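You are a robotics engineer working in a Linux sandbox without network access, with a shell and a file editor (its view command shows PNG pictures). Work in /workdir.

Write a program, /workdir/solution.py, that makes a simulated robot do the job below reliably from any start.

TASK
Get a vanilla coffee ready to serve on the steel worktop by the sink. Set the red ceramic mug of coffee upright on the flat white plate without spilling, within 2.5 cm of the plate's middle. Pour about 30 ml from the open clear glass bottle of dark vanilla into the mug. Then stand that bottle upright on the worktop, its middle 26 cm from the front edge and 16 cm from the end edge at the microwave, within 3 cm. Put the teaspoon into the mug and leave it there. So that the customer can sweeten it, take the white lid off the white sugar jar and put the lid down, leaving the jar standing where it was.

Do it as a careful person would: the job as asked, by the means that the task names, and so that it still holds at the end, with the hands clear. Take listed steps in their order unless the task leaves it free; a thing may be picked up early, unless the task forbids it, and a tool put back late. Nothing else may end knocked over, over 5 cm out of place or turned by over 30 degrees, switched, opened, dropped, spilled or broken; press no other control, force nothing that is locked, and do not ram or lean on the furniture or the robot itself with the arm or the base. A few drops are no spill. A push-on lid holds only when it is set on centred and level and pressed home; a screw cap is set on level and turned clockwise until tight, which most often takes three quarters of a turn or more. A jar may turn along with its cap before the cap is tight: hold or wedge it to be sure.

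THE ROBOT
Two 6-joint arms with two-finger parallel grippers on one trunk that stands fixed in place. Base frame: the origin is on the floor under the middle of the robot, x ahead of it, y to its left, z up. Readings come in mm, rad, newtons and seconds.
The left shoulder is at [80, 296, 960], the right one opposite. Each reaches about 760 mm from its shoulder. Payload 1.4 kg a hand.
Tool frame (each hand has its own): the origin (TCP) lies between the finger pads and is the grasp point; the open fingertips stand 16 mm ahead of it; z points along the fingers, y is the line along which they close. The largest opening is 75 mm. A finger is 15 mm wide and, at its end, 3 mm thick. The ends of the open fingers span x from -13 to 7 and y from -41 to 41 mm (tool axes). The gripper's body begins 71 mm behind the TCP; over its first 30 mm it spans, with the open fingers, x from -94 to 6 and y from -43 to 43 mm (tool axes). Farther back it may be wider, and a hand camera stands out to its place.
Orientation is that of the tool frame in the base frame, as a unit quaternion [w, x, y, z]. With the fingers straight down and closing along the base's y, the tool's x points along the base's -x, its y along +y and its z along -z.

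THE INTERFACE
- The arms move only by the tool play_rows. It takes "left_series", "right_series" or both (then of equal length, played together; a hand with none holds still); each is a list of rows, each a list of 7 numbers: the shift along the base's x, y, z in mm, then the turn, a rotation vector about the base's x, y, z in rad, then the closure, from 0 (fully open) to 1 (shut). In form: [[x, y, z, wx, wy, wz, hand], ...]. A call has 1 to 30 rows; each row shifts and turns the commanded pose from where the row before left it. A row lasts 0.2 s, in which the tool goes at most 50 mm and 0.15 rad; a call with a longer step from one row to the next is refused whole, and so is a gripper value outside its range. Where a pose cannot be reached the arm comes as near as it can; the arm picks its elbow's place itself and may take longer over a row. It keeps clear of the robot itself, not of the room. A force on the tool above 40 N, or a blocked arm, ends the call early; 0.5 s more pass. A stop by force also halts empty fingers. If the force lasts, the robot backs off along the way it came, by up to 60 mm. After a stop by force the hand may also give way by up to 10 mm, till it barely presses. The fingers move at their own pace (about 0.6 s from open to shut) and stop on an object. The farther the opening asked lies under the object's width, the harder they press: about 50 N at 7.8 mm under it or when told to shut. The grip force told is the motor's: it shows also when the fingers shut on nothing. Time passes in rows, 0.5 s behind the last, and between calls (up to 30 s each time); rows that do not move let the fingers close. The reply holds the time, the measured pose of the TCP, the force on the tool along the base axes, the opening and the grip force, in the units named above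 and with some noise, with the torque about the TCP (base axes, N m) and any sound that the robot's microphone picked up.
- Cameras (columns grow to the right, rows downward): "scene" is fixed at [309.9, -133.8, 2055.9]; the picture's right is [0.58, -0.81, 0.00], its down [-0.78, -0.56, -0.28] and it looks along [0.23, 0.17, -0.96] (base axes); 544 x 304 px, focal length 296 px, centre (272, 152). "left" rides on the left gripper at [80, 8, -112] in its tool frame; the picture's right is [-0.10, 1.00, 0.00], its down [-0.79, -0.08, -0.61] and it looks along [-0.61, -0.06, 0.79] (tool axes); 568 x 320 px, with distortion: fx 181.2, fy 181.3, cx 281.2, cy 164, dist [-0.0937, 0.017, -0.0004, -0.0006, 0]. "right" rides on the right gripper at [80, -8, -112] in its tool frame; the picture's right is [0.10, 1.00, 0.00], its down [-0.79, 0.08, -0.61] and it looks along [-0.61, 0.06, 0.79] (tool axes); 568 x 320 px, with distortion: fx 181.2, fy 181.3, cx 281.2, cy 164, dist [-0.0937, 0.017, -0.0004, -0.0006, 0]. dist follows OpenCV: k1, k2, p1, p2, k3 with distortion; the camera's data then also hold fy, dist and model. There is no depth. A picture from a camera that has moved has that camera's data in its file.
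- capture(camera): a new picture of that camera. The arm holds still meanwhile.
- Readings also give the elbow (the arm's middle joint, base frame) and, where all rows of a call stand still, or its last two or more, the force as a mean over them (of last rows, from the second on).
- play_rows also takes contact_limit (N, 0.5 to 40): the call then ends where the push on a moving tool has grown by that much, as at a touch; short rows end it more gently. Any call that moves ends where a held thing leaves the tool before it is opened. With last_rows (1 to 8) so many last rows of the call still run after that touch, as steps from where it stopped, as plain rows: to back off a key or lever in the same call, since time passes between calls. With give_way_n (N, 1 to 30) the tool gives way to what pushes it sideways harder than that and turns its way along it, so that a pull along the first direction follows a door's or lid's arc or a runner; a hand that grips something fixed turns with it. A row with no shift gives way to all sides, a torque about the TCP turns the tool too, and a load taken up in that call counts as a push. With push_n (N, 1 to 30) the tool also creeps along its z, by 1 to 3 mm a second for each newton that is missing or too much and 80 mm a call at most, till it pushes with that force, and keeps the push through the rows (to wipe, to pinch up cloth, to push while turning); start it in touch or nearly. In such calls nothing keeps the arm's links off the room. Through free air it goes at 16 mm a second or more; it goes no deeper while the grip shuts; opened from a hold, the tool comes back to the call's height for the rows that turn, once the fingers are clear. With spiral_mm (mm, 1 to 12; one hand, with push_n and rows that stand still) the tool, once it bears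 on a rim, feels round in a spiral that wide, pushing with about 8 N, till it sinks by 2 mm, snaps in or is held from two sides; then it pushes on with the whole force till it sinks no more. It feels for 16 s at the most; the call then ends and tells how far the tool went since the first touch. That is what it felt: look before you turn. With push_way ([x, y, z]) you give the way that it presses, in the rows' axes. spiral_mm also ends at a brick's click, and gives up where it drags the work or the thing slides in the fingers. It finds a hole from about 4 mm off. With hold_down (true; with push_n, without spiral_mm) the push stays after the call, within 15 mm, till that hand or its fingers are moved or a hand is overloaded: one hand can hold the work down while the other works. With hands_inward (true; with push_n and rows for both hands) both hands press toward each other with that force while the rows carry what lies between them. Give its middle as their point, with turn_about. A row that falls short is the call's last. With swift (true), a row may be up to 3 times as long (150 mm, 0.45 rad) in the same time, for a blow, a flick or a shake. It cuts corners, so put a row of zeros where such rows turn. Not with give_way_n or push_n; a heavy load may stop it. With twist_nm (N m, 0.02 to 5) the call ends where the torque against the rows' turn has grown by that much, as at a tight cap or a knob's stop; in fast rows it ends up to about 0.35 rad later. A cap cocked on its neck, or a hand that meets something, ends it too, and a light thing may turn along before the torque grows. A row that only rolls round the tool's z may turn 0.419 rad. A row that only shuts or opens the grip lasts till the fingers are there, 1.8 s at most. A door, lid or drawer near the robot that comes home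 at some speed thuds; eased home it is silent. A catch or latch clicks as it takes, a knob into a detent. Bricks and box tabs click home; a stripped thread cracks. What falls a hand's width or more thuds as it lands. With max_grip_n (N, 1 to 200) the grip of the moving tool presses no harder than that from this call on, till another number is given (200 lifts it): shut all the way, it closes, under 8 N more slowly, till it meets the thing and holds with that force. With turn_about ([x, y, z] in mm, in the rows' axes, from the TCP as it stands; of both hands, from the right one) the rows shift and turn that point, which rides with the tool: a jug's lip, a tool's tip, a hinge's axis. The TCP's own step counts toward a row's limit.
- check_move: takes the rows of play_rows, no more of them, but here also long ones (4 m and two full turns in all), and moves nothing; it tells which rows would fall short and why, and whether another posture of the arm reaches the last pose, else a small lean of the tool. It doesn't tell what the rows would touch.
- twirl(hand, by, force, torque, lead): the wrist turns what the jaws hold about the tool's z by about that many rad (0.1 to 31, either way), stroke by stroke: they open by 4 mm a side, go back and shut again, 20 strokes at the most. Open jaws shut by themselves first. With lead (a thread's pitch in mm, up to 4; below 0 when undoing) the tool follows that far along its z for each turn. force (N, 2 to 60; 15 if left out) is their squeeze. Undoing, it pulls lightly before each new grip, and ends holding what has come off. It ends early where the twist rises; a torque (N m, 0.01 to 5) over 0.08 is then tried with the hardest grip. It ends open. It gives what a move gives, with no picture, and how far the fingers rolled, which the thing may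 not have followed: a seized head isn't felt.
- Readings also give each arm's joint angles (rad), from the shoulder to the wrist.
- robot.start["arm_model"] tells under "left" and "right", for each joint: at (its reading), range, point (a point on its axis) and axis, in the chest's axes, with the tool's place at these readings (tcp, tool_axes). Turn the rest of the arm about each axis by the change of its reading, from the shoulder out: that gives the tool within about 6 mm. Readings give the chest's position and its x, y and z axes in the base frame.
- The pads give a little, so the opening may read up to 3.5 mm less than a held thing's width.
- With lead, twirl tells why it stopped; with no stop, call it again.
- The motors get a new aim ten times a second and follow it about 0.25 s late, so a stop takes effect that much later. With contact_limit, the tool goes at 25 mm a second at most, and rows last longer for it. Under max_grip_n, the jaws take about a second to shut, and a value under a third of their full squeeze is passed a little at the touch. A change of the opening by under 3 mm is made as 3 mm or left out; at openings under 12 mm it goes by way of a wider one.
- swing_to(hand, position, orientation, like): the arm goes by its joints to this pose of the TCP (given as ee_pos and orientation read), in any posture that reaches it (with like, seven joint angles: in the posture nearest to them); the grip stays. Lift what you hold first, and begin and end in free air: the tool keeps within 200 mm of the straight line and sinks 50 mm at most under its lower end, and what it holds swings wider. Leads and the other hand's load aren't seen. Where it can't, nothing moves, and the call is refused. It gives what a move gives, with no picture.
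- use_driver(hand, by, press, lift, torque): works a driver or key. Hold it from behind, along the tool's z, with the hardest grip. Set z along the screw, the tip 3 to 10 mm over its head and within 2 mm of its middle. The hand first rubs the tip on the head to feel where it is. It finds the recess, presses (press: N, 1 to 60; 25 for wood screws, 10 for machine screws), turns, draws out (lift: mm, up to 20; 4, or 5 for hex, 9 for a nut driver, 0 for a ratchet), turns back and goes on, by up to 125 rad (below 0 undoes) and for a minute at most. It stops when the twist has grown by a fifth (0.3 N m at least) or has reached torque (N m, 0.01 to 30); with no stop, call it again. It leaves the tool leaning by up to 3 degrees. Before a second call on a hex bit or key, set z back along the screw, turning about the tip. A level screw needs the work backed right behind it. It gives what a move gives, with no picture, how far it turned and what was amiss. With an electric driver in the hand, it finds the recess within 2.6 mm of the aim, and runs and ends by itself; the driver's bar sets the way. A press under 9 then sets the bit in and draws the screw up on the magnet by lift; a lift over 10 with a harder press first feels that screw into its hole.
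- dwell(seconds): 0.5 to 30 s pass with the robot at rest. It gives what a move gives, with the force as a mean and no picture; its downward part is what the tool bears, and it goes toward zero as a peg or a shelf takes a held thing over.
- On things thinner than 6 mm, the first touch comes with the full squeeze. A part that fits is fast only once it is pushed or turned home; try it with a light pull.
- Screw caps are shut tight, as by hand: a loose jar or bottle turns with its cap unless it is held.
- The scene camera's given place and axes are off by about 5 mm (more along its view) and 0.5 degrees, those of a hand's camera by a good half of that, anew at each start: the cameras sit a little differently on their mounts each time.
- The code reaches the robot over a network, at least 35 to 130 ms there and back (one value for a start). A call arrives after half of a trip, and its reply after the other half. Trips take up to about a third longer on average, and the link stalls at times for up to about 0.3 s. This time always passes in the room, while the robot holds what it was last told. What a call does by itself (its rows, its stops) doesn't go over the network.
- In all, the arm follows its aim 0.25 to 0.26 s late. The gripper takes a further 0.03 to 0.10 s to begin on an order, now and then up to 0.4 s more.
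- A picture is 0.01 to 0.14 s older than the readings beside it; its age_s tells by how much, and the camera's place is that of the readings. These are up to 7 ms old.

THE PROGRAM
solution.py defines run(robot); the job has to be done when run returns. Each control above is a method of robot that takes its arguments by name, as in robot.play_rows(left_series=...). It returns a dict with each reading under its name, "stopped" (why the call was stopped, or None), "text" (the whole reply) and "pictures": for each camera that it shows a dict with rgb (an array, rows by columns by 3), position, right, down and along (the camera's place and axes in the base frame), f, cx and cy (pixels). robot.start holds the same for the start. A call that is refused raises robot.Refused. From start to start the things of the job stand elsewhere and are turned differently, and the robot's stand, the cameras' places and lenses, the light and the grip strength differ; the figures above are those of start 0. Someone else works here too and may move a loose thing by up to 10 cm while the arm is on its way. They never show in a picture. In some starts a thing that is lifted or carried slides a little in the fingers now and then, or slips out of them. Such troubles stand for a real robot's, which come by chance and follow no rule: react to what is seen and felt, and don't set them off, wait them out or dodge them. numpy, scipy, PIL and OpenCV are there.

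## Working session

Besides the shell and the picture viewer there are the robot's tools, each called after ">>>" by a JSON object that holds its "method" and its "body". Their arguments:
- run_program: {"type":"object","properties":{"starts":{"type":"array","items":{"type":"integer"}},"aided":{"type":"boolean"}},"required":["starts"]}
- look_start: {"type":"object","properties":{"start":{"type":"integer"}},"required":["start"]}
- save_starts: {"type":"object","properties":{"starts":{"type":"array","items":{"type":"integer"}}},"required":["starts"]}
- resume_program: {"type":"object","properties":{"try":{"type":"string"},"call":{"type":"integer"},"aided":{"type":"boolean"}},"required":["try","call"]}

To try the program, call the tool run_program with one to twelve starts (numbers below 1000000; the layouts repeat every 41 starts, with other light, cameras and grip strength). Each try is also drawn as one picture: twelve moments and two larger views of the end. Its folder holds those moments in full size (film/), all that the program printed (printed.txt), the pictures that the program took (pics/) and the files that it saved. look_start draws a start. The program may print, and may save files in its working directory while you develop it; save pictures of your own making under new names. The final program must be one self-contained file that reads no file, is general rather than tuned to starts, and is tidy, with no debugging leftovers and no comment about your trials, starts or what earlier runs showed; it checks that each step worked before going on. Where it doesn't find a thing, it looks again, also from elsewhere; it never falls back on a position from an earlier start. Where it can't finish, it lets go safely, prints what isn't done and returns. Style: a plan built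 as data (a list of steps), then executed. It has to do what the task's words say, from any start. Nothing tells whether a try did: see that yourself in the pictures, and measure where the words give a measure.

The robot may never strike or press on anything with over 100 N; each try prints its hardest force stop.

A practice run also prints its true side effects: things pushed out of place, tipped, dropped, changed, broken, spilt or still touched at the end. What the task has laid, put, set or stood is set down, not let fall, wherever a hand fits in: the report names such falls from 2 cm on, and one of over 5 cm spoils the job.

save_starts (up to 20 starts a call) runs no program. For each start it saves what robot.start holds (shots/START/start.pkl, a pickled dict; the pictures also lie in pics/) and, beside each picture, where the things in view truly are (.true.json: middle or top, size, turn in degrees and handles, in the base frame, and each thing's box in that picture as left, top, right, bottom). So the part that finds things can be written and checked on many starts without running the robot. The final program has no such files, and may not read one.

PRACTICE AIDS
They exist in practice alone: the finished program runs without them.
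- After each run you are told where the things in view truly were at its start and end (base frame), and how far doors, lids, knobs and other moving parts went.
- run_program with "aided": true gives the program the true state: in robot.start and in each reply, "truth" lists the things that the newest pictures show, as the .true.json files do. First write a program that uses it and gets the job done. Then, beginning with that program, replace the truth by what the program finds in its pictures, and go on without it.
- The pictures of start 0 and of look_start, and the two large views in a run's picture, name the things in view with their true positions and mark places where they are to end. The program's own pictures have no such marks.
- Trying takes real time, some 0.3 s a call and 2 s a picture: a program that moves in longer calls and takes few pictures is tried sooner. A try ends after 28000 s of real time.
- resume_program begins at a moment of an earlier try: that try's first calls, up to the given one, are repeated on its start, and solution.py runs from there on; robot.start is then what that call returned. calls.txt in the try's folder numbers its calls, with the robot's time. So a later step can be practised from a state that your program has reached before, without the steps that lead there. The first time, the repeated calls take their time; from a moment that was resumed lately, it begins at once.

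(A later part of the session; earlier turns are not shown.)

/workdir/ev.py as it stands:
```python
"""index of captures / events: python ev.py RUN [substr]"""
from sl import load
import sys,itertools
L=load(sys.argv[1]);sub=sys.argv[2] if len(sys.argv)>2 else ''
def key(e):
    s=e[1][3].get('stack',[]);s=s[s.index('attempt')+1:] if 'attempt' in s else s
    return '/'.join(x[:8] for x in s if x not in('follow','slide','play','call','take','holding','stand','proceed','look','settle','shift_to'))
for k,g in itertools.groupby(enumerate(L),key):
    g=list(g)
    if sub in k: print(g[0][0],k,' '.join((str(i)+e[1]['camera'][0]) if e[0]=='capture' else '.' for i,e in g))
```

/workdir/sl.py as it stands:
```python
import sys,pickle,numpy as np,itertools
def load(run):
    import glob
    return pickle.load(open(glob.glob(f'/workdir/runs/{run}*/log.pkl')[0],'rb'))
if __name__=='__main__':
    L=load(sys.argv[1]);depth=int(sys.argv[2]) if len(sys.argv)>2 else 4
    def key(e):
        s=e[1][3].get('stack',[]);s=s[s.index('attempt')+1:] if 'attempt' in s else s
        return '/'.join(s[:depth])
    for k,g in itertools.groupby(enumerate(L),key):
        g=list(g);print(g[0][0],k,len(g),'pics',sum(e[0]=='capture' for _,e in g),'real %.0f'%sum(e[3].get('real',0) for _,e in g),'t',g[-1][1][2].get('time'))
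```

>>> {"method": "run_program", "body": {"starts": [1642,1645,1648,1649,1652,1655,1661,1670,1672,1673,1676,1679]}}

```text
start 1642: the program ran to its end; ended at 331 s after 213 calls; force stops 0; side effects: none; picture: runs/031_start1642/film.png
truly, at the start (base frame, mm): mug middle [615.0, -272.0, 957.0], turned 90.0 degrees; side plate middle [530.0, -80.0, 920.0], turned 90.0 degrees; vanilla bottle middle [587.0, 216.0, 987.0], turned 29.0 degrees; left back counter worktop top [612.0, 73.0, 910.0], turned -90.0 degrees; teaspoon middle [421.0, -264.0, 918.0], turned 76.0 degrees; sugar jar middle [499.0, 147.0, 978.0], turned 94.0 degrees; brown vanilla cap middle [450.0, 380.0, 918.0], turned 90.0 degrees; white sugar lid middle [499.0, 147.0, 1044.0], turned 94.0 degrees; microwave power dial middle [480.0, 596.0, 1045.0], turned to 180.0 degrees (shut 0.0, open 180.0); microwave timer dial middle [480.0, 596.0, 948.0], turned to 0.0 degrees (shut 0.0, open 300.0)
truly, at the end (base frame, mm): mug middle [528.0, -73.0, 964.0], turned 116.0 degrees; side plate middle [530.0, -80.0, 920.0], turned 90.0 degrees; vanilla bottle middle [562.0, 286.0, 987.0], turned 86.0 degrees; left back counter worktop top [612.0, 73.0, 910.0], turned -90.0 degrees; teaspoon middle [556.0, -75.0, 989.0], turned -146.0 degrees; sugar jar middle [500.0, 145.0, 978.0], turned 85.0 degrees; white sugar lid middle [377.0, 211.0, 925.0], turned -150.0 degrees; brown vanilla cap middle [450.0, 380.0, 918.0], turned 90.0 degrees; microwave power dial middle [480.0, 596.0, 1045.0], turned to 180.0 degrees (shut 0.0, open 180.0); microwave timer dial middle [480.0, 596.0, 948.0], turned to 0.0 degrees (shut 0.0, open 300.0)
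truly, parts that move: microwave power dial turns from 0 (shut) to 180 (open) degrees: 180 at the start, 180 to 180 on the way, 180 at the end; microwave timer dial turns from 0 (shut) to 300 (open) degrees: 0 at the start, 0 to 0 on the way, 0 at the end; tap spout turns from 0 (shut) to 60 (open) degrees: 0 at the start, 0 to 0 on the way, 0 at the end; washing-up liquid pump slides from 0 (shut) to 14 (open) mm: -0 at the start, -0 to -0 on the way, -0 at the end
All is done.
calls 214 real 1178 cpu 39

start 1645: the program ran to its end; ended at 504 s after 315 calls; force stops 0; side effects: none; picture: runs/031_start1645/film.png
truly, at the start (base frame, mm): mug middle [519.0, -273.0, 957.0], turned 90.0 degrees; side plate middle [630.0, -32.0, 920.0], turned -100.0 degrees; vanilla bottle middle [603.0, 126.0, 987.0], turned 13.0 degrees; left back counter worktop top [662.0, 23.0, 910.0], turned -90.0 degrees; teaspoon middle [426.0, -104.0, 917.0], turned -136.0 degrees; sugar jar middle [498.0, 173.0, 978.0], turned -175.0 degrees; brown vanilla cap middle [500.0, 330.0, 918.0], turned 90.0 degrees; white sugar lid middle [498.0, 173.0, 1044.0], turned -175.0 degrees; microwave timer dial middle [530.0, 547.0, 948.0], turned to 0.0 degrees (shut 0.0, open 300.0); back counter cupboard door middle [401.0, 78.0, 515.0], turned to 0.0 degrees (shut 0.0, open 94.0)
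truly, at the end (base frame, mm): mug middle [633.0, -24.0, 964.0], turned 106.0 degrees; side plate middle [630.0, -32.0, 920.0], turned -100.0 degrees; vanilla bottle middle [601.0, 222.0, 987.0], turned -25.0 degrees; left back counter worktop top [662.0, 23.0, 910.0], turned -90.0 degrees; teaspoon middle [651.0, -32.0, 984.0], turned -158.0 degrees; sugar jar middle [503.0, 166.0, 978.0], turned -175.0 degrees; white sugar lid middle [405.0, 265.0, 925.0], turned -55.0 degrees; brown vanilla cap middle [500.0, 330.0, 918.0], turned 90.0 degrees; microwave power dial middle [530.0, 547.0, 1045.0], turned to 180.0 degrees (shut 0.0, open 180.0); microwave timer dial middle [530.0, 547.0, 948.0], turned to 0.0 degrees (shut 0.0, open 300.0)
truly, parts that move: microwave timer dial turns from 0 (shut) to 300 (open) degrees: 0 at the start, 0 to 0 on the way, 0 at the end; back counter cupboard door turns from 0 (shut) to 94 (open) degrees: 0 at the start, 0 to 0 on the way, 0 at the end; microwave power dial turns from 0 (shut) to 180 (open) degrees: 180 at the start, 180 to 180 on the way, 180 at the end; washing-up liquid pump slides from 0 (shut) to 14 (open) mm: -0 at the start, -0 to -0 on the way, -0 at the end
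Trouble (pour 30 ml of vanilla into the mug): the bottle has slid in the fingers
All is done.
calls 316 real 1700 cpu 78

start 1648: the program ran to its end; ended at 470 s after 279 calls; force stops 0; side effects: none; picture: runs/031_start1648/film.png
truly, at the start (base frame, mm): mug middle [546.0, -114.0, 957.0], turned 90.0 degrees; side plate middle [705.0, 56.0, 920.0], turned -90.0 degrees; vanilla bottle middle [666.0, 362.0, 987.0], turned -24.0 degrees; left back counter worktop top [762.0, 223.0, 910.0], turned -90.0 degrees; teaspoon middle [487.0, 71.0, 917.0], turned -86.0 degrees; sugar jar middle [564.0, 294.0, 978.0], turned 65.0 degrees; white sugar lid middle [564.0, 294.0, 1044.0], turned 65.0 degrees; brown vanilla cap middle [600.0, 530.0, 918.0], turned 90.0 degrees; back counter cupboard door middle [501.0, 278.0, 515.0], turned to 0.0 degrees (shut 0.0, open 94.0)
truly, at the end (base frame, mm): mug middle [705.0, 63.0, 964.0], turned 62.0 degrees; side plate middle [705.0, 56.0, 920.0], turned -91.0 degrees; vanilla bottle middle [695.0, 439.0, 987.0], turned 41.0 degrees; left back counter worktop top [762.0, 223.0, 910.0], turned -90.0 degrees; teaspoon middle [719.0, 39.0, 988.0], turned 161.0 degrees; sugar jar middle [564.0, 292.0, 978.0], turned 72.0 degrees
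truly, parts that move: back counter cupboard door turns from 0 (shut) to 94 (open) degrees: 0 at the start, 0 to 0 on the way, 0 at the end; washing-up liquid pump slides from 0 (shut) to 14 (open) mm: -0 at the start, -0 to -0 on the way, -0 at the end; microwave power dial turns from 0 (shut) to 180 (open) degrees: 180 at the start, 180 to 180 on the way, 180 at the end; microwave timer dial turns from 0 (shut) to 300 (open) degrees: 0 at the start, 0 to 0 on the way, 0 at the end; tap spout turns from 0 (shut) to 60 (open) degrees: 0 at the start, 0 to 0 on the way, 0 at the end
All is done.
calls 280 real 1572 cpu 52

start 1649: the program ran to its end; ended at 503 s after 307 calls; force stops 0; side effects: none; picture: runs/031_start1649/film.png
truly, at the start (base frame, mm): mug middle [523.0, -282.0, 957.0], turned 90.0 degrees; side plate middle [611.0, -90.0, 920.0], turned 90.0 degrees; vanilla bottle middle [818.0, 141.0, 987.0], turned 18.0 degrees; left back counter worktop top [612.0, -27.0, 910.0], turned -90.0 degrees; teaspoon middle [367.0, -164.0, 917.0], turned 19.0 degrees; sugar jar middle [565.0, 76.0, 978.0], turned -159.0 degrees; brown vanilla cap middle [450.0, 280.0, 918.0], turned 90.0 degrees; microwave power dial middle [480.0, 497.0, 1045.0], turned to 180.0 degrees (shut 0.0, open 180.0); microwave timer dial middle [480.0, 497.0, 948.0], turned to 0.0 degrees (shut 0.0, open 300.0); white sugar lid middle [565.0, 76.0, 1044.0], turned -159.0 degrees
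truly, at the end (base frame, mm): mug middle [604.0, -86.0, 964.0], turned 128.0 degrees; side plate middle [611.0, -90.0, 920.0], turned 90.0 degrees; vanilla bottle middle [565.0, 192.0, 987.0], turned 24.0 degrees; left back counter worktop top [612.0, -27.0, 910.0], turned -90.0 degrees; teaspoon middle [625.0, -96.0, 982.0], turned -165.0 degrees; sugar jar middle [565.0, 79.0, 978.0], turned -155.0 degrees; white sugar lid middle [402.0, 202.0, 925.0], turned -28.0 degrees; microwave power dial middle [480.0, 497.0, 1045.0], turned to 180.0 degrees (shut 0.0, open 180.0); brown vanilla cap middle [450.0, 280.0, 918.0], turned 90.0 degrees; microwave timer dial middle [480.0, 497.0, 948.0], turned to 0.0 degrees (shut 0.0, open 300.0)
truly, parts that move: microwave power dial turns from 0 (shut) to 180 (open) degrees: 180 at the start, 180 to 180 on the way, 180 at the end; microwave timer dial turns from 0 (shut) to 300 (open) degrees: 0 at the start, 0 to 0 on the way, 0 at the end; washing-up liquid pump slides from 0 (shut) to 14 (open) mm: -0 at the start, -0 to -0 on the way, -0 at the end
Trouble (pour 30 ml of vanilla into the mug): the left arm was stopped: stopped in row 4 (left hand): the held thing left the tool; the commanded pose is now the measured one
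Trouble (pour 30 ml of vanilla into the mug): the bottle has slid in the fingers
All is done.
calls 308 real 1600 cpu 79

start 1652: the program ran to its end; ended at 385 s after 243 calls; force stops 0; side effects: none; picture: runs/031_start1652/film.png
truly, at the start (base frame, mm): mug middle [666.0, -299.0, 957.0], turned 90.0 degrees; side plate middle [580.0, -89.0, 920.0], turned 90.0 degrees; vanilla bottle middle [601.0, 145.0, 987.0], turned -30.0 degrees; left back counter worktop top [662.0, 23.0, 910.0], turned -90.0 degrees; teaspoon middle [441.0, -272.0, 917.0], turned -134.0 degrees; sugar jar middle [505.0, 203.0, 978.0], turned -70.0 degrees; brown vanilla cap middle [500.0, 330.0, 918.0], turned 90.0 degrees; white sugar lid middle [505.0, 203.0, 1044.0], turned -70.0 degrees; microwave timer dial middle [530.0, 547.0, 948.0], turned to 0.0 degrees (shut 0.0, open 300.0); back counter cupboard door middle [401.0, 78.0, 515.0], turned to 0.0 degrees (shut 0.0, open 94.0)
truly, at the end (base frame, mm): mug middle [579.0, -75.0, 964.0], turned 124.0 degrees; side plate middle [580.0, -89.0, 920.0], turned 90.0 degrees; vanilla bottle middle [607.0, 234.0, 987.0], turned -12.0 degrees; left back counter worktop top [662.0, 23.0, 910.0], turned -90.0 degrees; teaspoon middle [603.0, -82.0, 984.0], turned -165.0 degrees; sugar jar middle [503.0, 209.0, 978.0], turned -70.0 degrees; brown vanilla cap middle [500.0, 330.0, 918.0], turned 90.0 degrees; microwave power dial middle [530.0, 547.0, 1045.0], turned to 180.0 degrees (shut 0.0, open 180.0); microwave timer dial middle [530.0, 547.0, 948.0], turned to 0.0 degrees (shut 0.0, open 300.0)
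truly, parts that move: microwave timer dial turns from 0 (shut) to 300 (open) degrees: 0 at the start, 0 to 0 on the way, 0 at the end; back counter cupboard door turns from 0 (shut) to 94 (open) degrees: 0 at the start, 0 to 0 on the way, 0 at the end; microwave power dial turns from 0 (shut) to 180 (open) degrees: 180 at the start, 180 to 180 on the way, 180 at the end; tap spout turns from 0 (shut) to 60 (open) degrees: 0 at the start, 0 to 0 on the way, 0 at the end; washing-up liquid pump slides from 0 (shut) to 14 (open) mm: -0 at the start, -0 to -0 on the way, -0 at the end
All is done.
calls 244 real 1294 cpu 49

start 1655: the program ran to its end; ended at 303 s after 207 calls; force stops 0; side effects: none; picture: runs/031_start1655/film.png
truly, at the start (base frame, mm): mug middle [609.0, -273.0, 957.0], turned 90.0 degrees; side plate middle [589.0, -16.0, 920.0], turned -99.0 degrees; vanilla bottle middle [709.0, 278.0, 987.0], turned -72.0 degrees; left back counter worktop top [662.0, 23.0, 910.0], turned -90.0 degrees; teaspoon middle [437.0, 24.0, 917.0], turned 93.0 degrees; sugar jar middle [435.0, 246.0, 978.0], turned -41.0 degrees; brown vanilla cap middle [500.0, 330.0, 918.0], turned 90.0 degrees; white sugar lid middle [435.0, 246.0, 1044.0], turned -41.0 degrees; microwave timer dial middle [530.0, 547.0, 948.0], turned to 0.0 degrees (shut 0.0, open 300.0); microwave power dial middle [530.0, 547.0, 1045.0], turned to 180.0 degrees (shut 0.0, open 180.0)
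truly, at the end (base frame, mm): mug middle [590.0, -2.0, 964.0], turned 125.0 degrees; side plate middle [589.0, -16.0, 920.0], turned -99.0 degrees; vanilla bottle middle [612.0, 238.0, 987.0], turned -49.0 degrees; left back counter worktop top [662.0, 23.0, 910.0], turned -90.0 degrees; teaspoon middle [614.0, -26.0, 984.0], turned 153.0 degrees; sugar jar middle [437.0, 241.0, 978.0], turned -41.0 degrees; brown vanilla cap middle [500.0, 330.0, 918.0], turned 90.0 degrees; white sugar lid middle [446.0, 101.0, 925.0], turned 4.0 degrees; microwave power dial middle [530.0, 547.0, 1045.0], turned to 180.0 degrees (shut 0.0, open 180.0); microwave timer dial middle [530.0, 547.0, 948.0], turned to 0.0 degrees (shut 0.0, open 300.0)
truly, parts that move: microwave timer dial turns from 0 (shut) to 300 (open) degrees: 0 at the start, 0 to 0 on the way, 0 at the end; microwave power dial turns from 0 (shut) to 180 (open) degrees: 180 at the start, 180 to 180 on the way, 180 at the end; washing-up liquid pump slides from 0 (shut) to 14 (open) mm: -0 at the start, -0 to -0 on the way, -0 at the end; tap spout turns from 0 (shut) to 60 (open) degrees: 0 at the start, 0 to 0 on the way, 0 at the end; back counter cupboard door turns from 0 (shut) to 94 (open) degrees: 0 at the start, 0 to 0 on the way, 0 at the end
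All is done.
calls 208 real 1116 cpu 36

start 1661: the program ran to its end; ended at 299 s after 198 calls; force stops 0; side effects: none; picture: runs/031_start1661/film.png
truly, at the start (base frame, mm): mug middle [653.0, -315.0, 957.0], turned 90.0 degrees; side plate middle [580.0, -124.0, 920.0], turned 90.0 degrees; vanilla bottle middle [709.0, 135.0, 987.0], turned 72.0 degrees; left back counter worktop top [662.0, 23.0, 910.0], turned -90.0 degrees; teaspoon middle [423.0, -257.0, 917.0], turned -108.0 degrees; sugar jar middle [425.0, -76.0, 978.0], turned 171.0 degrees; brown vanilla cap middle [500.0, 330.0, 918.0], turned 90.0 degrees; white sugar lid middle [425.0, -76.0, 1044.0], turned 171.0 degrees; microwave timer dial middle [530.0, 547.0, 948.0], turned to 0.0 degrees (shut 0.0, open 300.0); microwave power dial middle [530.0, 547.0, 1045.0], turned to 180.0 degrees (shut 0.0, open 180.0); back counter cupboard door middle [401.0, 78.0, 515.0], turned to 0.0 degrees (shut 0.0, open 94.0)
truly, at the end (base frame, mm): mug middle [584.0, -110.0, 964.0], turned 119.0 degrees; side plate middle [580.0, -124.0, 920.0], turned 90.0 degrees; vanilla bottle middle [607.0, 231.0, 987.0], turned 73.0 degrees; left back counter worktop top [662.0, 23.0, 910.0], turned -90.0 degrees; teaspoon middle [605.0, -119.0, 983.0], turned -166.0 degrees; sugar jar middle [422.0, -78.0, 978.0], turned 163.0 degrees; white sugar lid middle [432.0, -233.0, 925.0], turned 89.0 degrees; brown vanilla cap middle [500.0, 330.0, 918.0], turned 90.0 degrees; microwave power dial middle [530.0, 547.0, 1045.0], turned to 180.0 degrees (shut 0.0, open 180.0); microwave timer dial middle [530.0, 547.0, 948.0], turned to 0.0 degrees (shut 0.0, open 300.0)
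truly, parts that move: microwave timer dial turns from 0 (shut) to 300 (open) degrees: 0 at the start, 0 to 0 on the way, 0 at the end; microwave power dial turns from 0 (shut) to 180 (open) degrees: 180 at the start, 180 to 180 on the way, 180 at the end; back counter cupboard door turns from 0 (shut) to 94 (open) degrees: 0 at the start, 0 to 0 on the way, 0 at the end; washing-up liquid pump slides from 0 (shut) to 14 (open) mm: -0 at the start, -0 to -0 on the way, -0 at the end; tap spout turns from 0 (shut) to 60 (open) degrees: 0 at the start, 0 to 0 on the way, 0 at the end
All is done.
calls 199 real 1056 cpu 34

start 1670: the program ran to its end; ended at 553 s after 316 calls; force stops 0; side effects: none; picture: runs/031_start1670/film.png
truly, at the start (base frame, mm): mug middle [659.0, -382.0, 957.0], turned 90.0 degrees; side plate middle [560.0, -154.0, 920.0], turned 104.0 degrees; vanilla bottle middle [757.0, 4.0, 987.0], turned 175.0 degrees; left back counter worktop top [662.0, -77.0, 910.0], turned -90.0 degrees; teaspoon middle [377.0, -171.0, 917.0], turned -83.0 degrees; sugar jar middle [567.0, 60.0, 978.0], turned -103.0 degrees; brown vanilla cap middle [500.0, 230.0, 918.0], turned 90.0 degrees; microwave timer dial middle [530.0, 446.0, 948.0], turned to 0.0 degrees (shut 0.0, open 300.0); white sugar lid middle [567.0, 60.0, 1044.0], turned -103.0 degrees; back counter cupboard door middle [401.0, -22.0, 515.0], turned to 0.0 degrees (shut 0.0, open 94.0)
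truly, at the end (base frame, mm): mug middle [560.0, -145.0, 964.0], turned 119.0 degrees; side plate middle [560.0, -154.0, 920.0], turned 104.0 degrees; vanilla bottle middle [609.0, 135.0, 987.0], turned 125.0 degrees; left back counter worktop top [662.0, -77.0, 910.0], turned -90.0 degrees; teaspoon middle [587.0, -155.0, 986.0], turned -163.0 degrees; sugar jar middle [570.0, 59.0, 978.0], turned -104.0 degrees; microwave power dial middle [530.0, 446.0, 1045.0], turned to 180.0 degrees (shut 0.0, open 180.0); brown vanilla cap middle [500.0, 230.0, 918.0], turned 90.0 degrees; microwave timer dial middle [530.0, 446.0, 948.0], turned to 0.0 degrees (shut 0.0, open 300.0); white sugar lid middle [591.0, 239.0, 925.0], turned 32.0 degrees
truly, parts that move: microwave timer dial turns from 0 (shut) to 300 (open) degrees: 0 at the start, 0 to 0 on the way, 0 at the end; back counter cupboard door turns from 0 (shut) to 94 (open) degrees: 0 at the start, 0 to 0 on the way, 0 at the end; microwave power dial turns from 0 (shut) to 180 (open) degrees: 180 at the start, 180 to 180 on the way, 180 at the end; washing-up liquid pump slides from 0 (shut) to 14 (open) mm: -0 at the start, -0 to -0 on the way, -0 at the end; tap spout turns from 0 (shut) to 60 (open) degrees: 0 at the start, 0 to 0 on the way, 0 at the end; microwave door turns from 0 (shut) to 100 (open) degrees: 0 at the start, 0 to 0 on the way, 0 at the end
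Trouble (pour 30 ml of vanilla into the mug): the bottle has slid in the fingers
All is done.
calls 317 real 1854 cpu 86

start 1672: the program ran to its end; ended at 781 s after 499 calls; force stops 0; side effects: sugar jar tipped; sugar jar on the floor; spilled 62 ml or g; sugar jar was pushed out of place; sugar jar was dropped, not set down; something was spilt; picture: runs/031_start1672/film.png
truly, at the start (base frame, mm): mug middle [629.0, -344.0, 957.0], turned 90.0 degrees; side plate middle [616.0, -124.0, 920.0], turned -102.0 degrees; vanilla bottle middle [728.0, 119.0, 987.0], turned 81.0 degrees; left back counter worktop top [662.0, -27.0, 910.0], turned -90.0 degrees; teaspoon middle [425.0, -225.0, 917.0], turned 43.0 degrees; sugar jar middle [436.0, 1.0, 978.0], turned -80.0 degrees; brown vanilla cap middle [500.0, 280.0, 918.0], turned 90.0 degrees; microwave timer dial middle [530.0, 497.0, 948.0], turned to 0.0 degrees (shut 0.0, open 300.0); white sugar lid middle [436.0, 1.0, 1044.0], turned -80.0 degrees
truly, at the end (base frame, mm): mug middle [618.0, -112.0, 964.0], turned 121.0 degrees; side plate middle [616.0, -124.0, 920.0], turned -102.0 degrees; vanilla bottle middle [608.0, 188.0, 987.0], turned 81.0 degrees; left back counter worktop top [662.0, -27.0, 910.0], turned -90.0 degrees; teaspoon middle [644.0, -125.0, 984.0], turned -162.0 degrees; brown vanilla cap middle [500.0, 280.0, 918.0], turned 90.0 degrees; microwave power dial middle [530.0, 497.0, 1045.0], turned to 180.0 degrees (shut 0.0, open 180.0); white sugar lid middle [464.0, 133.0, 925.0], turned -24.0 degrees; microwave timer dial middle [530.0, 497.0, 948.0], turned to 0.0 degrees (shut 0.0, open 300.0)
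truly, parts that move: microwave timer dial turns from 0 (shut) to 300 (open) degrees: 0 at the start, 0 to 0 on the way, 0 at the end; microwave power dial turns from 0 (shut) to 180 (open) degrees: 180 at the start, 180 to 180 on the way, 180 at the end; washing-up liquid pump slides from 0 (shut) to 14 (open) mm: -0 at the start, -0 to -0 on the way, -0 at the end; tap spout turns from 0 (shut) to 60 (open) degrees: 0 at the start, 0 to 0 on the way, 0 at the end; back counter cupboard door turns from 0 (shut) to 94 (open) degrees: 0 at the start, 0 to 0 on the way, -0 at the end
the left hand is held back
Trouble (find the things): the left arm was stopped: stopped in row 4 (left hand): the arm was blocked; the commanded pose is now the measured one
Trouble (find the things): the left hand is held back
Trouble (find the things): not found: bottle, open jar
Trouble (find the things): not found: bottle, open jar
Trouble (find the things): not found: bottle, open jar
Trouble (find the things): not found: bottle, open jar
Trouble (find the things): not found: bottle, open jar
Trouble (find the things): not found: bottle, open jar
Trouble (stand the bottle in its place): the bottle is not in sight
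Trouble (stand the bottle in its place): the bottle does not show from close by
Trouble (stand the bottle in its place): the bottle does not show from close by
Trouble (stand the bottle in its place): the bottle is not in sight
Trouble (stand the bottle in its place): the bottle is not in sight
Trouble (stand the bottle in its place): the bottle is not in sight
Trouble (stand the bottle in its place): the bottle is not in sight
Trouble (stand the bottle in its place): the bottle is not in sight
Trouble (stand the bottle in its place): the bottle is not in sight
Trouble (stand the bottle in its place): the bottle is not in sight
Trouble (stand the bottle in its place): the bottle is not in sight
Trouble (stand the bottle in its place): the bottle is not in sight
Trouble (stand the bottle in its place): the bottle is not in sight
Trouble (leave the jar where it was): the open jar is not in sight
Trouble (leave the jar where it was): the open jar is not in sight
Trouble (leave the jar where it was): the open jar is not in sight
Trouble (leave the jar where it was): the open jar is not in sight
Trouble (leave the jar where it was): the open jar is not in sight
Trouble (leave the jar where it was): the open jar is not in sight
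Trouble (leave the jar where it was): the open jar is not in sight
Trouble (leave the jar where it was): the open jar is not in sight
Trouble (leave the jar where it was): the open jar is not in sight
Trouble (leave the jar where it was): the open jar is not in sight
Trouble (leave the jar where it was): the open jar is not in sight
Trouble (leave the jar where it was): the open jar is not in sight
Trouble (leave the jar where it was): the open jar is not in sight
Trouble (leave the jar where it was): the open jar is not in sight
Not done: stand the bottle in its place; leave the jar where it was
calls 500 real 3454 cpu 221

start 1673: the program ran to its end; ended at 470 s after 286 calls; force stops 0; side effects: none; picture: runs/031_start1673/film.png
truly, at the start (base frame, mm): mug middle [498.0, -357.0, 957.0], turned 90.0 degrees; side plate middle [530.0, -131.0, 920.0], turned 90.0 degrees; vanilla bottle middle [574.0, 34.0, 987.0], turned -179.0 degrees; left back counter worktop top [612.0, -27.0, 910.0], turned -90.0 degrees; teaspoon middle [321.0, -169.0, 917.0], turned -82.0 degrees; sugar jar middle [472.0, 77.0, 978.0], turned -139.0 degrees; brown vanilla cap middle [450.0, 280.0, 918.0], turned 90.0 degrees; microwave power dial middle [480.0, 497.0, 1045.0], turned to 180.0 degrees (shut 0.0, open 180.0); microwave timer dial middle [480.0, 497.0, 948.0], turned to 0.0 degrees (shut 0.0, open 300.0); white sugar lid middle [472.0, 77.0, 1044.0], turned -139.0 degrees
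truly, at the end (base frame, mm): mug middle [524.0, -124.0, 964.0], turned 126.0 degrees; side plate middle [530.0, -131.0, 920.0], turned 90.0 degrees; vanilla bottle middle [569.0, 186.0, 987.0], turned -143.0 degrees; left back counter worktop top [612.0, -27.0, 910.0], turned -90.0 degrees; teaspoon middle [547.0, -133.0, 982.0], turned -163.0 degrees; sugar jar middle [475.0, 81.0, 978.0], turned -139.0 degrees; white sugar lid middle [403.0, 199.0, 925.0], turned -16.0 degrees; microwave power dial middle [480.0, 497.0, 1045.0], turned to 180.0 degrees (shut 0.0, open 180.0); brown vanilla cap middle [450.0, 280.0, 918.0], turned 90.0 degrees; microwave timer dial middle [480.0, 497.0, 948.0], turned to 0.0 degrees (shut 0.0, open 300.0)
truly, parts that move: microwave power dial turns from 0 (shut) to 180 (open) degrees: 180 at the start, 180 to 180 on the way, 180 at the end; microwave timer dial turns from 0 (shut) to 300 (open) degrees: 0 at the start, 0 to 0 on the way, 0 at the end; washing-up liquid pump slides from 0 (shut) to 14 (open) mm: -0 at the start, -0 to -0 on the way, -0 at the end; tap spout turns from 0 (shut) to 60 (open) degrees: 0 at the start, 0 to 0 on the way, 0 at the end
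Trouble (put the teaspoon into the mug): something has been moved
All is done.
calls 287 real 1547 cpu 76

start 1676: the program ran to its end; ended at 301 s after 196 calls; force stops 0; side effects: none; picture: runs/031_start1676/film.png
truly, at the start (base frame, mm): mug middle [548.0, -308.0, 957.0], turned 90.0 degrees; side plate middle [526.0, -78.0, 920.0], turned -72.0 degrees; vanilla bottle middle [647.0, 142.0, 987.0], turned 165.0 degrees; left back counter worktop top [612.0, -27.0, 910.0], turned -90.0 degrees; teaspoon middle [337.0, -147.0, 917.0], turned -77.0 degrees; sugar jar middle [389.0, 105.0, 978.0], turned -22.0 degrees; brown vanilla cap middle [450.0, 280.0, 918.0], turned 90.0 degrees; white sugar lid middle [389.0, 105.0, 1044.0], turned -22.0 degrees; microwave power dial middle [480.0, 497.0, 1045.0], turned to 180.0 degrees (shut 0.0, open 180.0); microwave timer dial middle [480.0, 497.0, 948.0], turned to 0.0 degrees (shut 0.0, open 300.0)
truly, at the end (base frame, mm): mug middle [523.0, -73.0, 964.0], turned 121.0 degrees; side plate middle [526.0, -78.0, 920.0], turned -72.0 degrees; vanilla bottle middle [561.0, 190.0, 987.0], turned 165.0 degrees; left back counter worktop top [612.0, -27.0, 910.0], turned -90.0 degrees; teaspoon middle [551.0, -82.0, 986.0], turned -148.0 degrees; sugar jar middle [389.0, 105.0, 978.0], turned -19.0 degrees; microwave power dial middle [480.0, 497.0, 1045.0], turned to 180.0 degrees (shut 0.0, open 180.0); brown vanilla cap middle [450.0, 280.0, 918.0], turned 90.0 degrees; microwave timer dial middle [480.0, 497.0, 948.0], turned to 0.0 degrees (shut 0.0, open 300.0); white sugar lid middle [364.0, -8.0, 925.0], turned -57.0 degrees
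truly, parts that move: microwave power dial turns from 0 (shut) to 180 (open) degrees: 180 at the start, 180 to 180 on the way, 180 at the end; microwave timer dial turns from 0 (shut) to 300 (open) degrees: 0 at the start, 0 to 0 on the way, 0 at the end; washing-up liquid pump slides from 0 (shut) to 14 (open) mm: -0 at the start, -0 to -0 on the way, -0 at the end; tap spout turns from 0 (shut) to 60 (open) degrees: 0 at the start, 0 to 0 on the way, 0 at the end
All is done.
calls 197 real 1062 cpu 40

start 1679: the program ran to its end; ended at 354 s after 231 calls; force stops 0; side effects: none; picture: runs/031_start1679/film.png
truly, at the start (base frame, mm): mug middle [526.0, -313.0, 957.0], turned 90.0 degrees; side plate middle [580.0, -83.0, 920.0], turned 90.0 degrees; vanilla bottle middle [630.0, 169.0, 987.0], turned -44.0 degrees; left back counter worktop top [662.0, 23.0, 910.0], turned -90.0 degrees; teaspoon middle [437.0, -156.0, 917.0], turned -96.0 degrees; sugar jar middle [395.0, 166.0, 978.0], turned 128.0 degrees; brown vanilla cap middle [500.0, 330.0, 918.0], turned 90.0 degrees; white sugar lid middle [395.0, 166.0, 1044.0], turned 128.0 degrees; microwave timer dial middle [530.0, 547.0, 948.0], turned to 0.0 degrees (shut 0.0, open 300.0)
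truly, at the end (base frame, mm): mug middle [574.0, -75.0, 964.0], turned 66.0 degrees; side plate middle [580.0, -83.0, 920.0], turned 90.0 degrees; vanilla bottle middle [613.0, 237.0, 987.0], turned -18.0 degrees; left back counter worktop top [662.0, 23.0, 910.0], turned -90.0 degrees; teaspoon middle [583.0, -84.0, 985.0], turned -168.0 degrees; sugar jar middle [393.0, 165.0, 978.0], turned 130.0 degrees; brown vanilla cap middle [500.0, 330.0, 918.0], turned 90.0 degrees; microwave power dial middle [530.0, 547.0, 1045.0], turned to 180.0 degrees (shut 0.0, open 180.0); white sugar lid middle [430.0, 36.0, 925.0], turned -165.0 degrees; microwave timer dial middle [530.0, 547.0, 948.0], turned to 0.0 degrees (shut 0.0, open 300.0)
truly, parts that move: microwave timer dial turns from 0 (shut) to 300 (open) degrees: 0 at the start, 0 to 0 on the way, 0 at the end; microwave power dial turns from 0 (shut) to 180 (open) degrees: 180 at the start, 180 to 180 on the way, 180 at the end; washing-up liquid pump slides from 0 (shut) to 14 (open) mm: -0 at the start, -0 to -0 on the way, -0 at the end; tap spout turns from 0 (shut) to 60 (open) degrees: 0 at the start, 0 to 0 on the way, 0 at the end; back counter cupboard door turns from 0 (shut) to 94 (open) degrees: 0 at the start, 0 to 0 on the way, 0 at the end
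Trouble (put the teaspoon into the mug): the right arm was stopped: stopped in row 6 (right hand): the held thing left the tool; the commanded pose is now the measured one
All is done.
calls 232 real 1270 cpu 47
```

```bash
cd /workdir && head -14 runs/031_start1672/printed.txt | cut -c1-200; python ev.py 031_start1672 | cut -c1-130 | awk '$1>140 && $1<330'
```

```text
Trouble (put the lid down): the left arm was stopped: stopped in row 4 (left hand): the arm was blocked; the commanded pose is now the measured one
Trouble (find the things): the left hand is held back
Trouble (find the things): the left arm was stopped: stopped in row 4 (left hand): the arm was blocked; the commanded pose is now the measured one
Trouble (find the things): the left hand is held back
Trouble (find the things): the left arm was stopped: stopped in row 4 (left hand): the arm was blocked; the commanded pose is now the measured one
Trouble (find the things): the left hand is held back
Trouble (find the things): the left arm was stopped: stopped in row 4 (left hand): the arm was blocked; the commanded pose is now the measured one
Trouble (find the things): the left hand is held back
Trouble (find the things): not found: bottle, open jar
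Trouble (find the things): not found: bottle, open jar
Trouble (find the things): not found: bottle, open jar
Trouble (find the things): not found: bottle, open jar
Trouble (find the things): not found: bottle, open jar
Trouble (find the things): not found: bottle, open jar
141 dip_spoo/review/park/travel .
142 dip_spoo/review 142s 143l 144r
145 dip_spoo/pick/close_on/travel . 146r . 148r . 150r
151 dip_spoo/pick/close_on .
152 dip_spoo/pick/close_on/touch_do . .
154 dip_spoo/pick/close_on/grip .
155 dip_spoo/pick/lift .
156 dip_spoo/travel . 157s . 159s . 161s
162 dip_spoo/touch_do . . .
165 dip_spoo/let_go/relax .
166 dip_spoo/let_go/grip .
167 dip_spoo/let_go .
168 review/park/travel .
169 review 169s 170l 171r
172 open_jar/close_on/travel . 173r . 175r . 177r
178 open_jar/close_on . .
180 open_jar/close_on/grip .
181 open_jar/close_on/travel . 182l . 184l . 186l
187 open_jar/close_on . . . .
191 open_jar/close_on/grip .
192 open_jar/pull_lid/bear . . . . . . . .
200 open_jar/pull_lid . . . .
204 open_jar/let_go/relax .
205 open_jar/let_go/grip .
206 open_jar/let_go .
207 review/park/travel .
208 review 208s 209l 210r
211 lay_lid/put_asid/set_down/lower/carry . .
213 lay_lid/put_asid/set_down/lower/carry/steady . . .
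216 lay_lid/put_asid/set_down/lower/touch_do . .
218 review 218s 219l 220r
221 survey/clear_ha/put_asid/set_down/lower/carry/lift .
222 survey/clear_ha/put_asid/set_down/lower/carry .
223 survey/clear_ha/put_asid/set_down/lower/carry/steady . . .
226 survey/clear_ha/put_asid/set_down/lower/touch_do . .
228 survey/clear_ha/put_asid/set_down/lower/carry/lift .
229 survey/clear_ha/put_asid/set_down/lower/carry .
230 survey/clear_ha/put_asid/set_down/lower/carry/steady . . .
233 survey/clear_ha/put_asid/set_down/lower/touch_do . .
235 survey/clear_ha/put_asid/set_down/lower/carry/lift .
236 survey/clear_ha/put_asid/set_down/lower/carry .
237 survey/clear_ha/put_asid/set_down/lower/carry/steady .
238 survey/clear_ha/put_asid/set_down/lower/touch_do . .
240 survey/clear_ha/put_asid/set_down/lower/carry/lift .
241 survey/clear_ha/put_asid/set_down/lower/carry .
242 survey/clear_ha/put_asid/set_down/lower/carry/steady . .
244 survey/clear_ha/put_asid/set_down/lower/touch_do . .
246 survey/clear_ha/put_asid/set_down/let_go/relax .
247 survey/clear_ha/put_asid/set_down/let_go/grip .
248 survey/clear_ha/put_asid/set_down/let_go .
249 survey/clear_ha/put_asid/review/park/travel .
250 survey/clear_ha/put_asid/review/park/travel/steady .
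251 survey/clear_ha/put_asid/review 251s 252l 253r
254 survey 254s 255l 256r . 258l . 260l . . 263r . 265r . . 268l . 270l . . 273r . 275r . 277s 278l 279r . 281l . 283l . . 286r . 
```

View /workdir/runs/031_start1672/film.png

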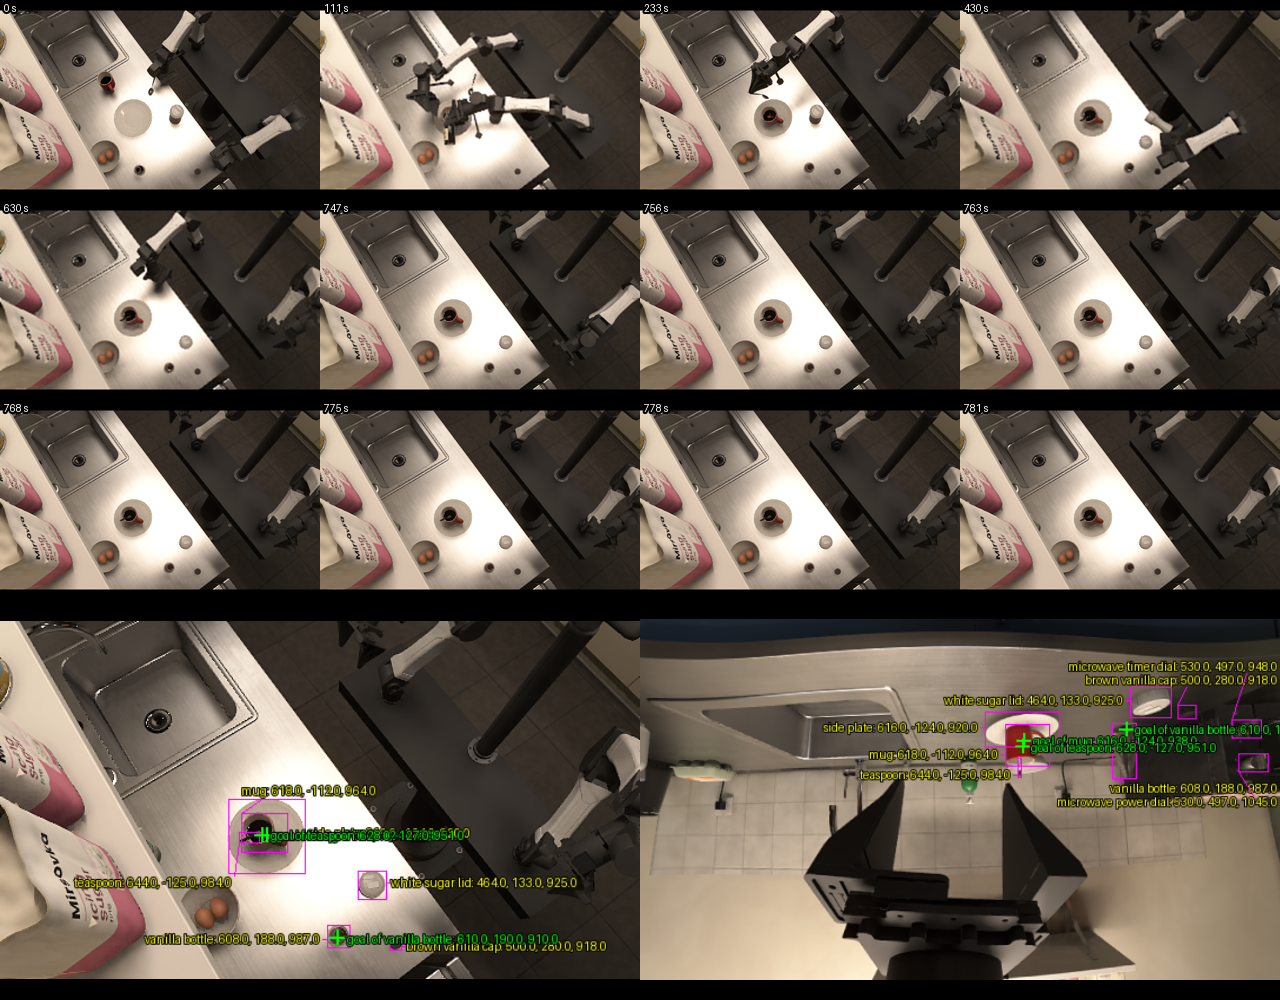

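```bash
cd /workdir && cat tr.py | head -20; python tr.py 031_start1672 172 232 | cut -c1-200
```

```text
"""trace of calls: python tr.py RUN a b"""
from dv import *
from sl import load
def trace(L,a,b):
    for i,(n,kw,o,t) in list(enumerate(L))[a:b]:
        s=t.get('stack',[]);s=s[s.index('attempt')+2:-1] if 'attempt' in s else s
        s='/'.join(x[:7] for x in s if x not in('follow','glide','slide','stand','holding','call','play'))
        if n=='capture': print(i,s,kw['camera']);continue
        if 'side' not in t: continue
        sd=t['side'];A=Arm.__new__(Arm);A.side=sd;A.readings=o;A.offsets=t['offsets']
        T=tool_pose(sd,t['target']);P=A.pose;C=tool_pose(sd,t['aim']+A.misreading(t['aim']))
        print(i,s,sd[0],len(kw[sd+'_series']),'P',origin(P).round(),'miss',(origin(P)-origin(T)).round(),rotation_between(T,P).round(),'cmd-P',(origin(C)-origin(P)).round(),'op %.1f'%A.opening,'F',np.round(o[sd+'_contact_force']),'pull',t['pull'],'STOP' if o['stopped'] else '')
if __name__=='__main__': trace(load(sys.argv[1]),int(sys.argv[2]),int(sys.argv[3]))
172 close_o/travel/proceed r 14 P [ 432. -201. 1084.] miss [-0.  3. -3.] [-0.  1.  0.] cmd-P [3. 3. 0.] op 74.8 F [-3. -1. -3.] pull 0.0 
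173 close_o/travel/proceed/look right
174 close_o/travel/proceed r 6 P [ 464. -129. 1035.] miss [ 0.  2. -2.] [-0.  1.  0.] cmd-P [ 1.  3. -0.] op 74.8 F [-5. -0. -1.] pull 0.0 
175 close_o/travel/proceed/look right
176 close_o/travel/proceed r 6 P [450. -62. 984.] miss [-1. -0. -3.] [-1. -0.  0.] cmd-P [-2.  4. -3.] op 74.8 F [-4.  1.  1.] pull 0.0 
177 close_o/travel/proceed/look right
178 close_o/shift_t r 7 P [445. -31. 985.] miss [-1.  1.  1.] [0. 0. 0.] cmd-P [-2.  2.  4.] op 74.8 F [ 6. -1.  0.] pull 0.0 
179 close_o/shift_t r 7 P [441.  -2. 980.] miss [-1.  1.  0.] [0. 0. 0.] cmd-P [-1.  1.  4.] op 74.8 F [ 0. -1.  0.] pull 0.0 
180 close_o/grip r 2 P [441.  -1. 980.] miss [-1.  1.  0.] [ 0. -0.  0.] cmd-P [-1.  1.  4.] op 48.1 F [ 3.  1. -0.] pull 0.0 
181 close_o/travel/proceed l 11 P [ 378.  216. 1135.] miss [ 1. -0. -5.] [-0.  1. -0.] cmd-P [ 3. -2.  2.] op 74.8 F [-3.  1. -3.] pull 0.0 
182 close_o/travel/proceed/look left
183 close_o/travel/proceed l 6 P [ 412.  140. 1106.] miss [ 1. -1.  1.] [-0. -1. -0.] cmd-P [ 2. -2. -2.] op 74.8 F [-5. -1. -2.] pull 0.0 
184 close_o/travel/proceed/look left
185 close_o/travel/proceed l 6 P [ 434.   67. 1072.] miss [ 1. -1. -1.] [0. 0. 0.] cmd-P [ 2. -1. -1.] op 74.8 F [-0.  1.  1.] pull 0.0 
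186 close_o/travel/proceed/look left
187 close_o/shift_t l 5 P [ 436.   36. 1055.] miss [-2.  0. -4.] [ 0.  1. -0.] cmd-P [ 3. -1. -2.] op 74.8 F [-2.  1. -1.] pull 0.0 
188 close_o/settle l 3 P [ 444.   36. 1059.] miss [ 5. -0.  0.] [-0. -0.  0.] cmd-P [ 0. -0.  2.] op 74.8 F [ 3. -2.  2.] pull 0.0 
189 close_o/settle l 3 P [ 436.   36. 1060.] miss [-2.  0.  1.] [ 0.  0. -0.] cmd-P [-4.  1.  5.] op 74.8 F [ 5. -2.  0.] pull 0.0 
190 close_o/shift_t l 6 P [ 441.    4. 1047.] miss [-2.  1.  1.] [ 0. -0. -0.] cmd-P [ 3. -3. -0.] op 74.8 F [-4.  2. -2.] pull 0.0 
191 close_o/grip l 2 P [ 445.    5. 1047.] miss [1. 1. 1.] [ 0. -0.  0.] cmd-P [-0. -3. -0.] op 65.1 F [-3.  2.  0.] pull 0.0 
192 pull_li/bear r 5 P [441.  -3. 978.] miss [-1. -1. -2.] [-0.  0. -0.] cmd-P [ -5. -10. -38.] op 47.2 F [-1. -0.  8.] pull -6 
193 pull_li/bear l 5 P [ 445.    4. 1049.] miss [2. 1. 3.] [-0. -1.  0.] cmd-P [  2. -12.  44.] op 65.1 F [ 4. -1. -5.] pull 6 
194 pull_li/bear r 4 P [441.  -4. 976.] miss [-1. -2. -3.] [-0.  0. -0.] cmd-P [-10. -15. -53.] op 47.2 F [-4.  0.  9.] pull -9 
195 pull_li/bear l 4 P [ 445.    4. 1050.] miss [2. 1. 3.] [-0. -1.  0.] cmd-P [  3. -16.  61.] op 65.1 F [ -3.   2. -13.] pull 9 
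196 pull_li/bear r 4 P [441.  -3. 976.] miss [-1. -1. -4.] [-0.  0. -0.] cmd-P [-14. -21. -69.] op 47.2 F [ 0. -0. 13.] pull -12 
197 pull_li/bear l 4 P [ 445.    4. 1051.] miss [1. 1. 5.] [-0. -1.  0.] cmd-P [  4. -19.  77.] op 65.1 F [  4.   0. -12.] pull 12 
198 pull_li/bear r 4 P [440.  -4. 975.] miss [-2. -1. -5.] [-1.  1. -0.] cmd-P [-18. -27. -83.] op 47.0 F [ 0. -0. 15.] pull -15 
199 pull_li/bear l 4 P [ 449.  -12. 1140.] miss [  6. -15.  93.] [-11. -13.  -3.] cmd-P [-1. -6.  7.] op 65.1 F [-3.  2. -2.] pull 15 
200 pull_li l 11 P [ 446.   -2. 1103.] miss [ 3. -6. 14.] [-2. -2. -1.] cmd-P [ -3.   5. -14.] op 65.1 F [-6.  3. -2.] pull 0.2 
201 pull_li/settle l 3 P [ 447.   -2. 1102.] miss [ 3. -5. 13.] [-2. -2. -1.] cmd-P [ -7.  11. -31.] op 65.1 F [-6.  2.  1.] pull 0.2 
202 pull_li/settle l 3 P [ 447.   -1. 1101.] miss [ 4. -4. 13.] [-2. -2. -0.] cmd-P [-12.  16. -41.] op 65.1 F [-6.  2.  2.] pull 0.2 
203 pull_li/settle l 3 P [ 447.   -1. 1101.] miss [ 3. -5. 13.] [-2. -2. -0.] cmd-P [-13.  17. -50.] op 65.1 F [ 5. -2. 12.] pull 0.2 
204 let_go/relax r 7 P [442.  -5. 978.] miss [1. 0. 4.] [ 1. -1.  0.] cmd-P [ 1. -0.  5.] op 46.2 F [-8. -0.  0.] pull 0.0 
205 let_go/grip r 2 P [443.  -7. 972.] miss [ 2. -2. -2.] [-0.  0. -0.] cmd-P [ 1.  2. 11.] op 75.0 F [-0.  1. -1.] pull 0.0 
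206 let_go/shift_t r 10 P [449. -67. 979.] miss [-1. -0. -2.] [-0.  0. -0.] cmd-P [ 2. -1. -0.] op 75.0 F [-9.  2. -2.] pull 0.0 
207 park/travel/proceed r 20 P [ 228. -325. 1166.] miss [ 0. -0. -0.] [ 0. -0.  0.] cmd-P [-4.  1. -1.] op 75.0 F [1. 1. 0.] pull 0.0 
208 look scene
209 look left
210 look right
211 put_asi/set_dow/lower/carry/proceed l 18 P [ 437.   97. 1061.] miss [-11. -41.  90.] [ -1.  -4. -40.] cmd-P [-16.  19. -43.] op 65.1 F [ 1. -1.  9.] pull 0.2 
212 put_asi/set_dow/lower/carry/proceed l 18 P [462. 141. 978.] miss [14.  3.  7.] [ 0. -4.  3.] cmd-P [-32.  12. -43.] op 65.5 F [-2.  2.  5.] pull 0.2 
213 put_asi/set_dow/lower/carry/proceed/steady/settle l 3 P [457. 138. 977.] miss [ 9. -0.  6.] [-1. -2.  0.] cmd-P [-22.   7. -27.] op 65.5 F [-2.  0.  2.] pull 0.2 
214 put_asi/set_dow/lower/carry/proceed/steady/settle l 3 P [451. 135. 977.] miss [ 3. -3.  6.] [-1. -2. -0.] cmd-P [-24.   6. -28.] op 65.5 F [ 3. -0.  3.] pull 0.2 
215 put_asi/set_dow/lower/carry/proceed/steady/settle l 3 P [453. 134. 976.] miss [ 5. -4.  5.] [-1. -2. -0.] cmd-P [-20.   9. -33.] op 65.5 F [-3.  1.  4.] pull 0.2 
216 put_asi/set_dow/lower/touch_d/shift_t l 8 P [474. 116. 975.] miss [ 26. -22.  46.] [-6. -9. -1.] cmd-P [-48.  30. -79.] op 65.5 F [ 1. -1. 12.] pull 0.2 
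217 put_asi/set_dow/lower/touch_d/shift_t l 4 P [482. 107. 982.] miss [ 34. -31.  63.] [ -9. -13.  -2.] cmd-P [-57.  39. -97.] op 65.5 F [-0.  1.  1.] pull 0.0 STOP
218 look scene
219 look left
220 look right
221 clear_h/put_asi/set_dow/lower/carry/lift/shift_t l 10 P [455. 124. 982.] miss [-17.  10. -41.] [ 5.  7. -0.] cmd-P [ 5. -6. 17.] op 65.5 F [-1. -0. -3.] pull 0.2 
222 clear_h/put_asi/set_dow/lower/carry/proceed l 14 P [450. 131. 976.] miss [ 2. -7.  5.] [-0. -1. -1.] cmd-P [-21.  14. -29.] op 65.5 F [ 4. -4.  7.] pull 0.2 
223 clear_h/put_asi/set_dow/lower/carry/proceed/steady/settle l 3 P [451. 133. 976.] miss [ 3. -5.  5.] [-1. -1. -1.] cmd-P [-22.  19. -32.] op 65.5 F [ 1. -3.  7.] pull 0.2 
224 clear_h/put_asi/set_dow/lower/carry/proceed/steady/settle l 3 P [452. 133. 975.] miss [ 4. -5.  4.] [-1. -1. -1.] cmd-P [-23.  21. -37.] op 65.5 F [-1. -1.  8.] pull 0.2 
225 clear_h/put_asi/set_dow/lower/carry/proceed/steady/settle l 3 P [453. 135. 975.] miss [ 5. -3.  4.] [-1. -1. -0.] cmd-P [-20.  21. -35.] op 65.5 F [-1. -1.  7.] pull 0.2 
226 clear_h/put_asi/set_dow/lower/touch_d/shift_t l 7 P [479. 131. 973.] miss [31. -7. 44.] [-4. -9.  1.] cmd-P [-51.  28. -80.] op 65.5 F [-1. -0. 15.] pull 0.2 
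227 clear_h/put_asi/set_dow/lower/touch_d/shift_t l 4 P [488. 124. 982.] miss [ 40. -14.  63.] [ -7. -13.   1.] cmd-P [ -62.   35. -101.] op 65.5 F [-1.  1.  1.] pull 0.0 STOP
228 clear_h/put_asi/set_dow/lower/carry/lift/shift_t l 11 P [464. 146. 979.] miss [-15.  17. -44.] [5. 8. 2.] cmd-P [ 4. -2. 15.] op 65.5 F [ 1. -0. -2.] pull 0.2 
229 clear_h/put_asi/set_dow/lower/carry/proceed l 12 P [486. 137. 977.] miss [ 8. -1.  6.] [-0. -2.  1.] cmd-P [-26.  20. -38.] op 65.5 F [ 2. -3.  9.] pull 0.2 
230 clear_h/put_asi/set_dow/lower/carry/proceed/steady/settle l 3 P [485. 138. 976.] miss [7. 0. 5.] [-0. -2.  0.] cmd-P [-27.  16. -34.] op 65.5 F [ 4. -3.  7.] pull 0.2 
231 clear_h/put_asi/set_dow/lower/carry/proceed/steady/settle l 3 P [483. 137. 976.] miss [ 5. -1.  5.] [-1. -2.  0.] cmd-P [-27.  12. -35.] op 65.5 F [ 1. -0.  7.] pull 0.2 
```

```bash
cd /workdir && python pv.py 031_start1672 3 0.9 184 186 208 209 210 218 219 220 251
```

```text
(no output)
```

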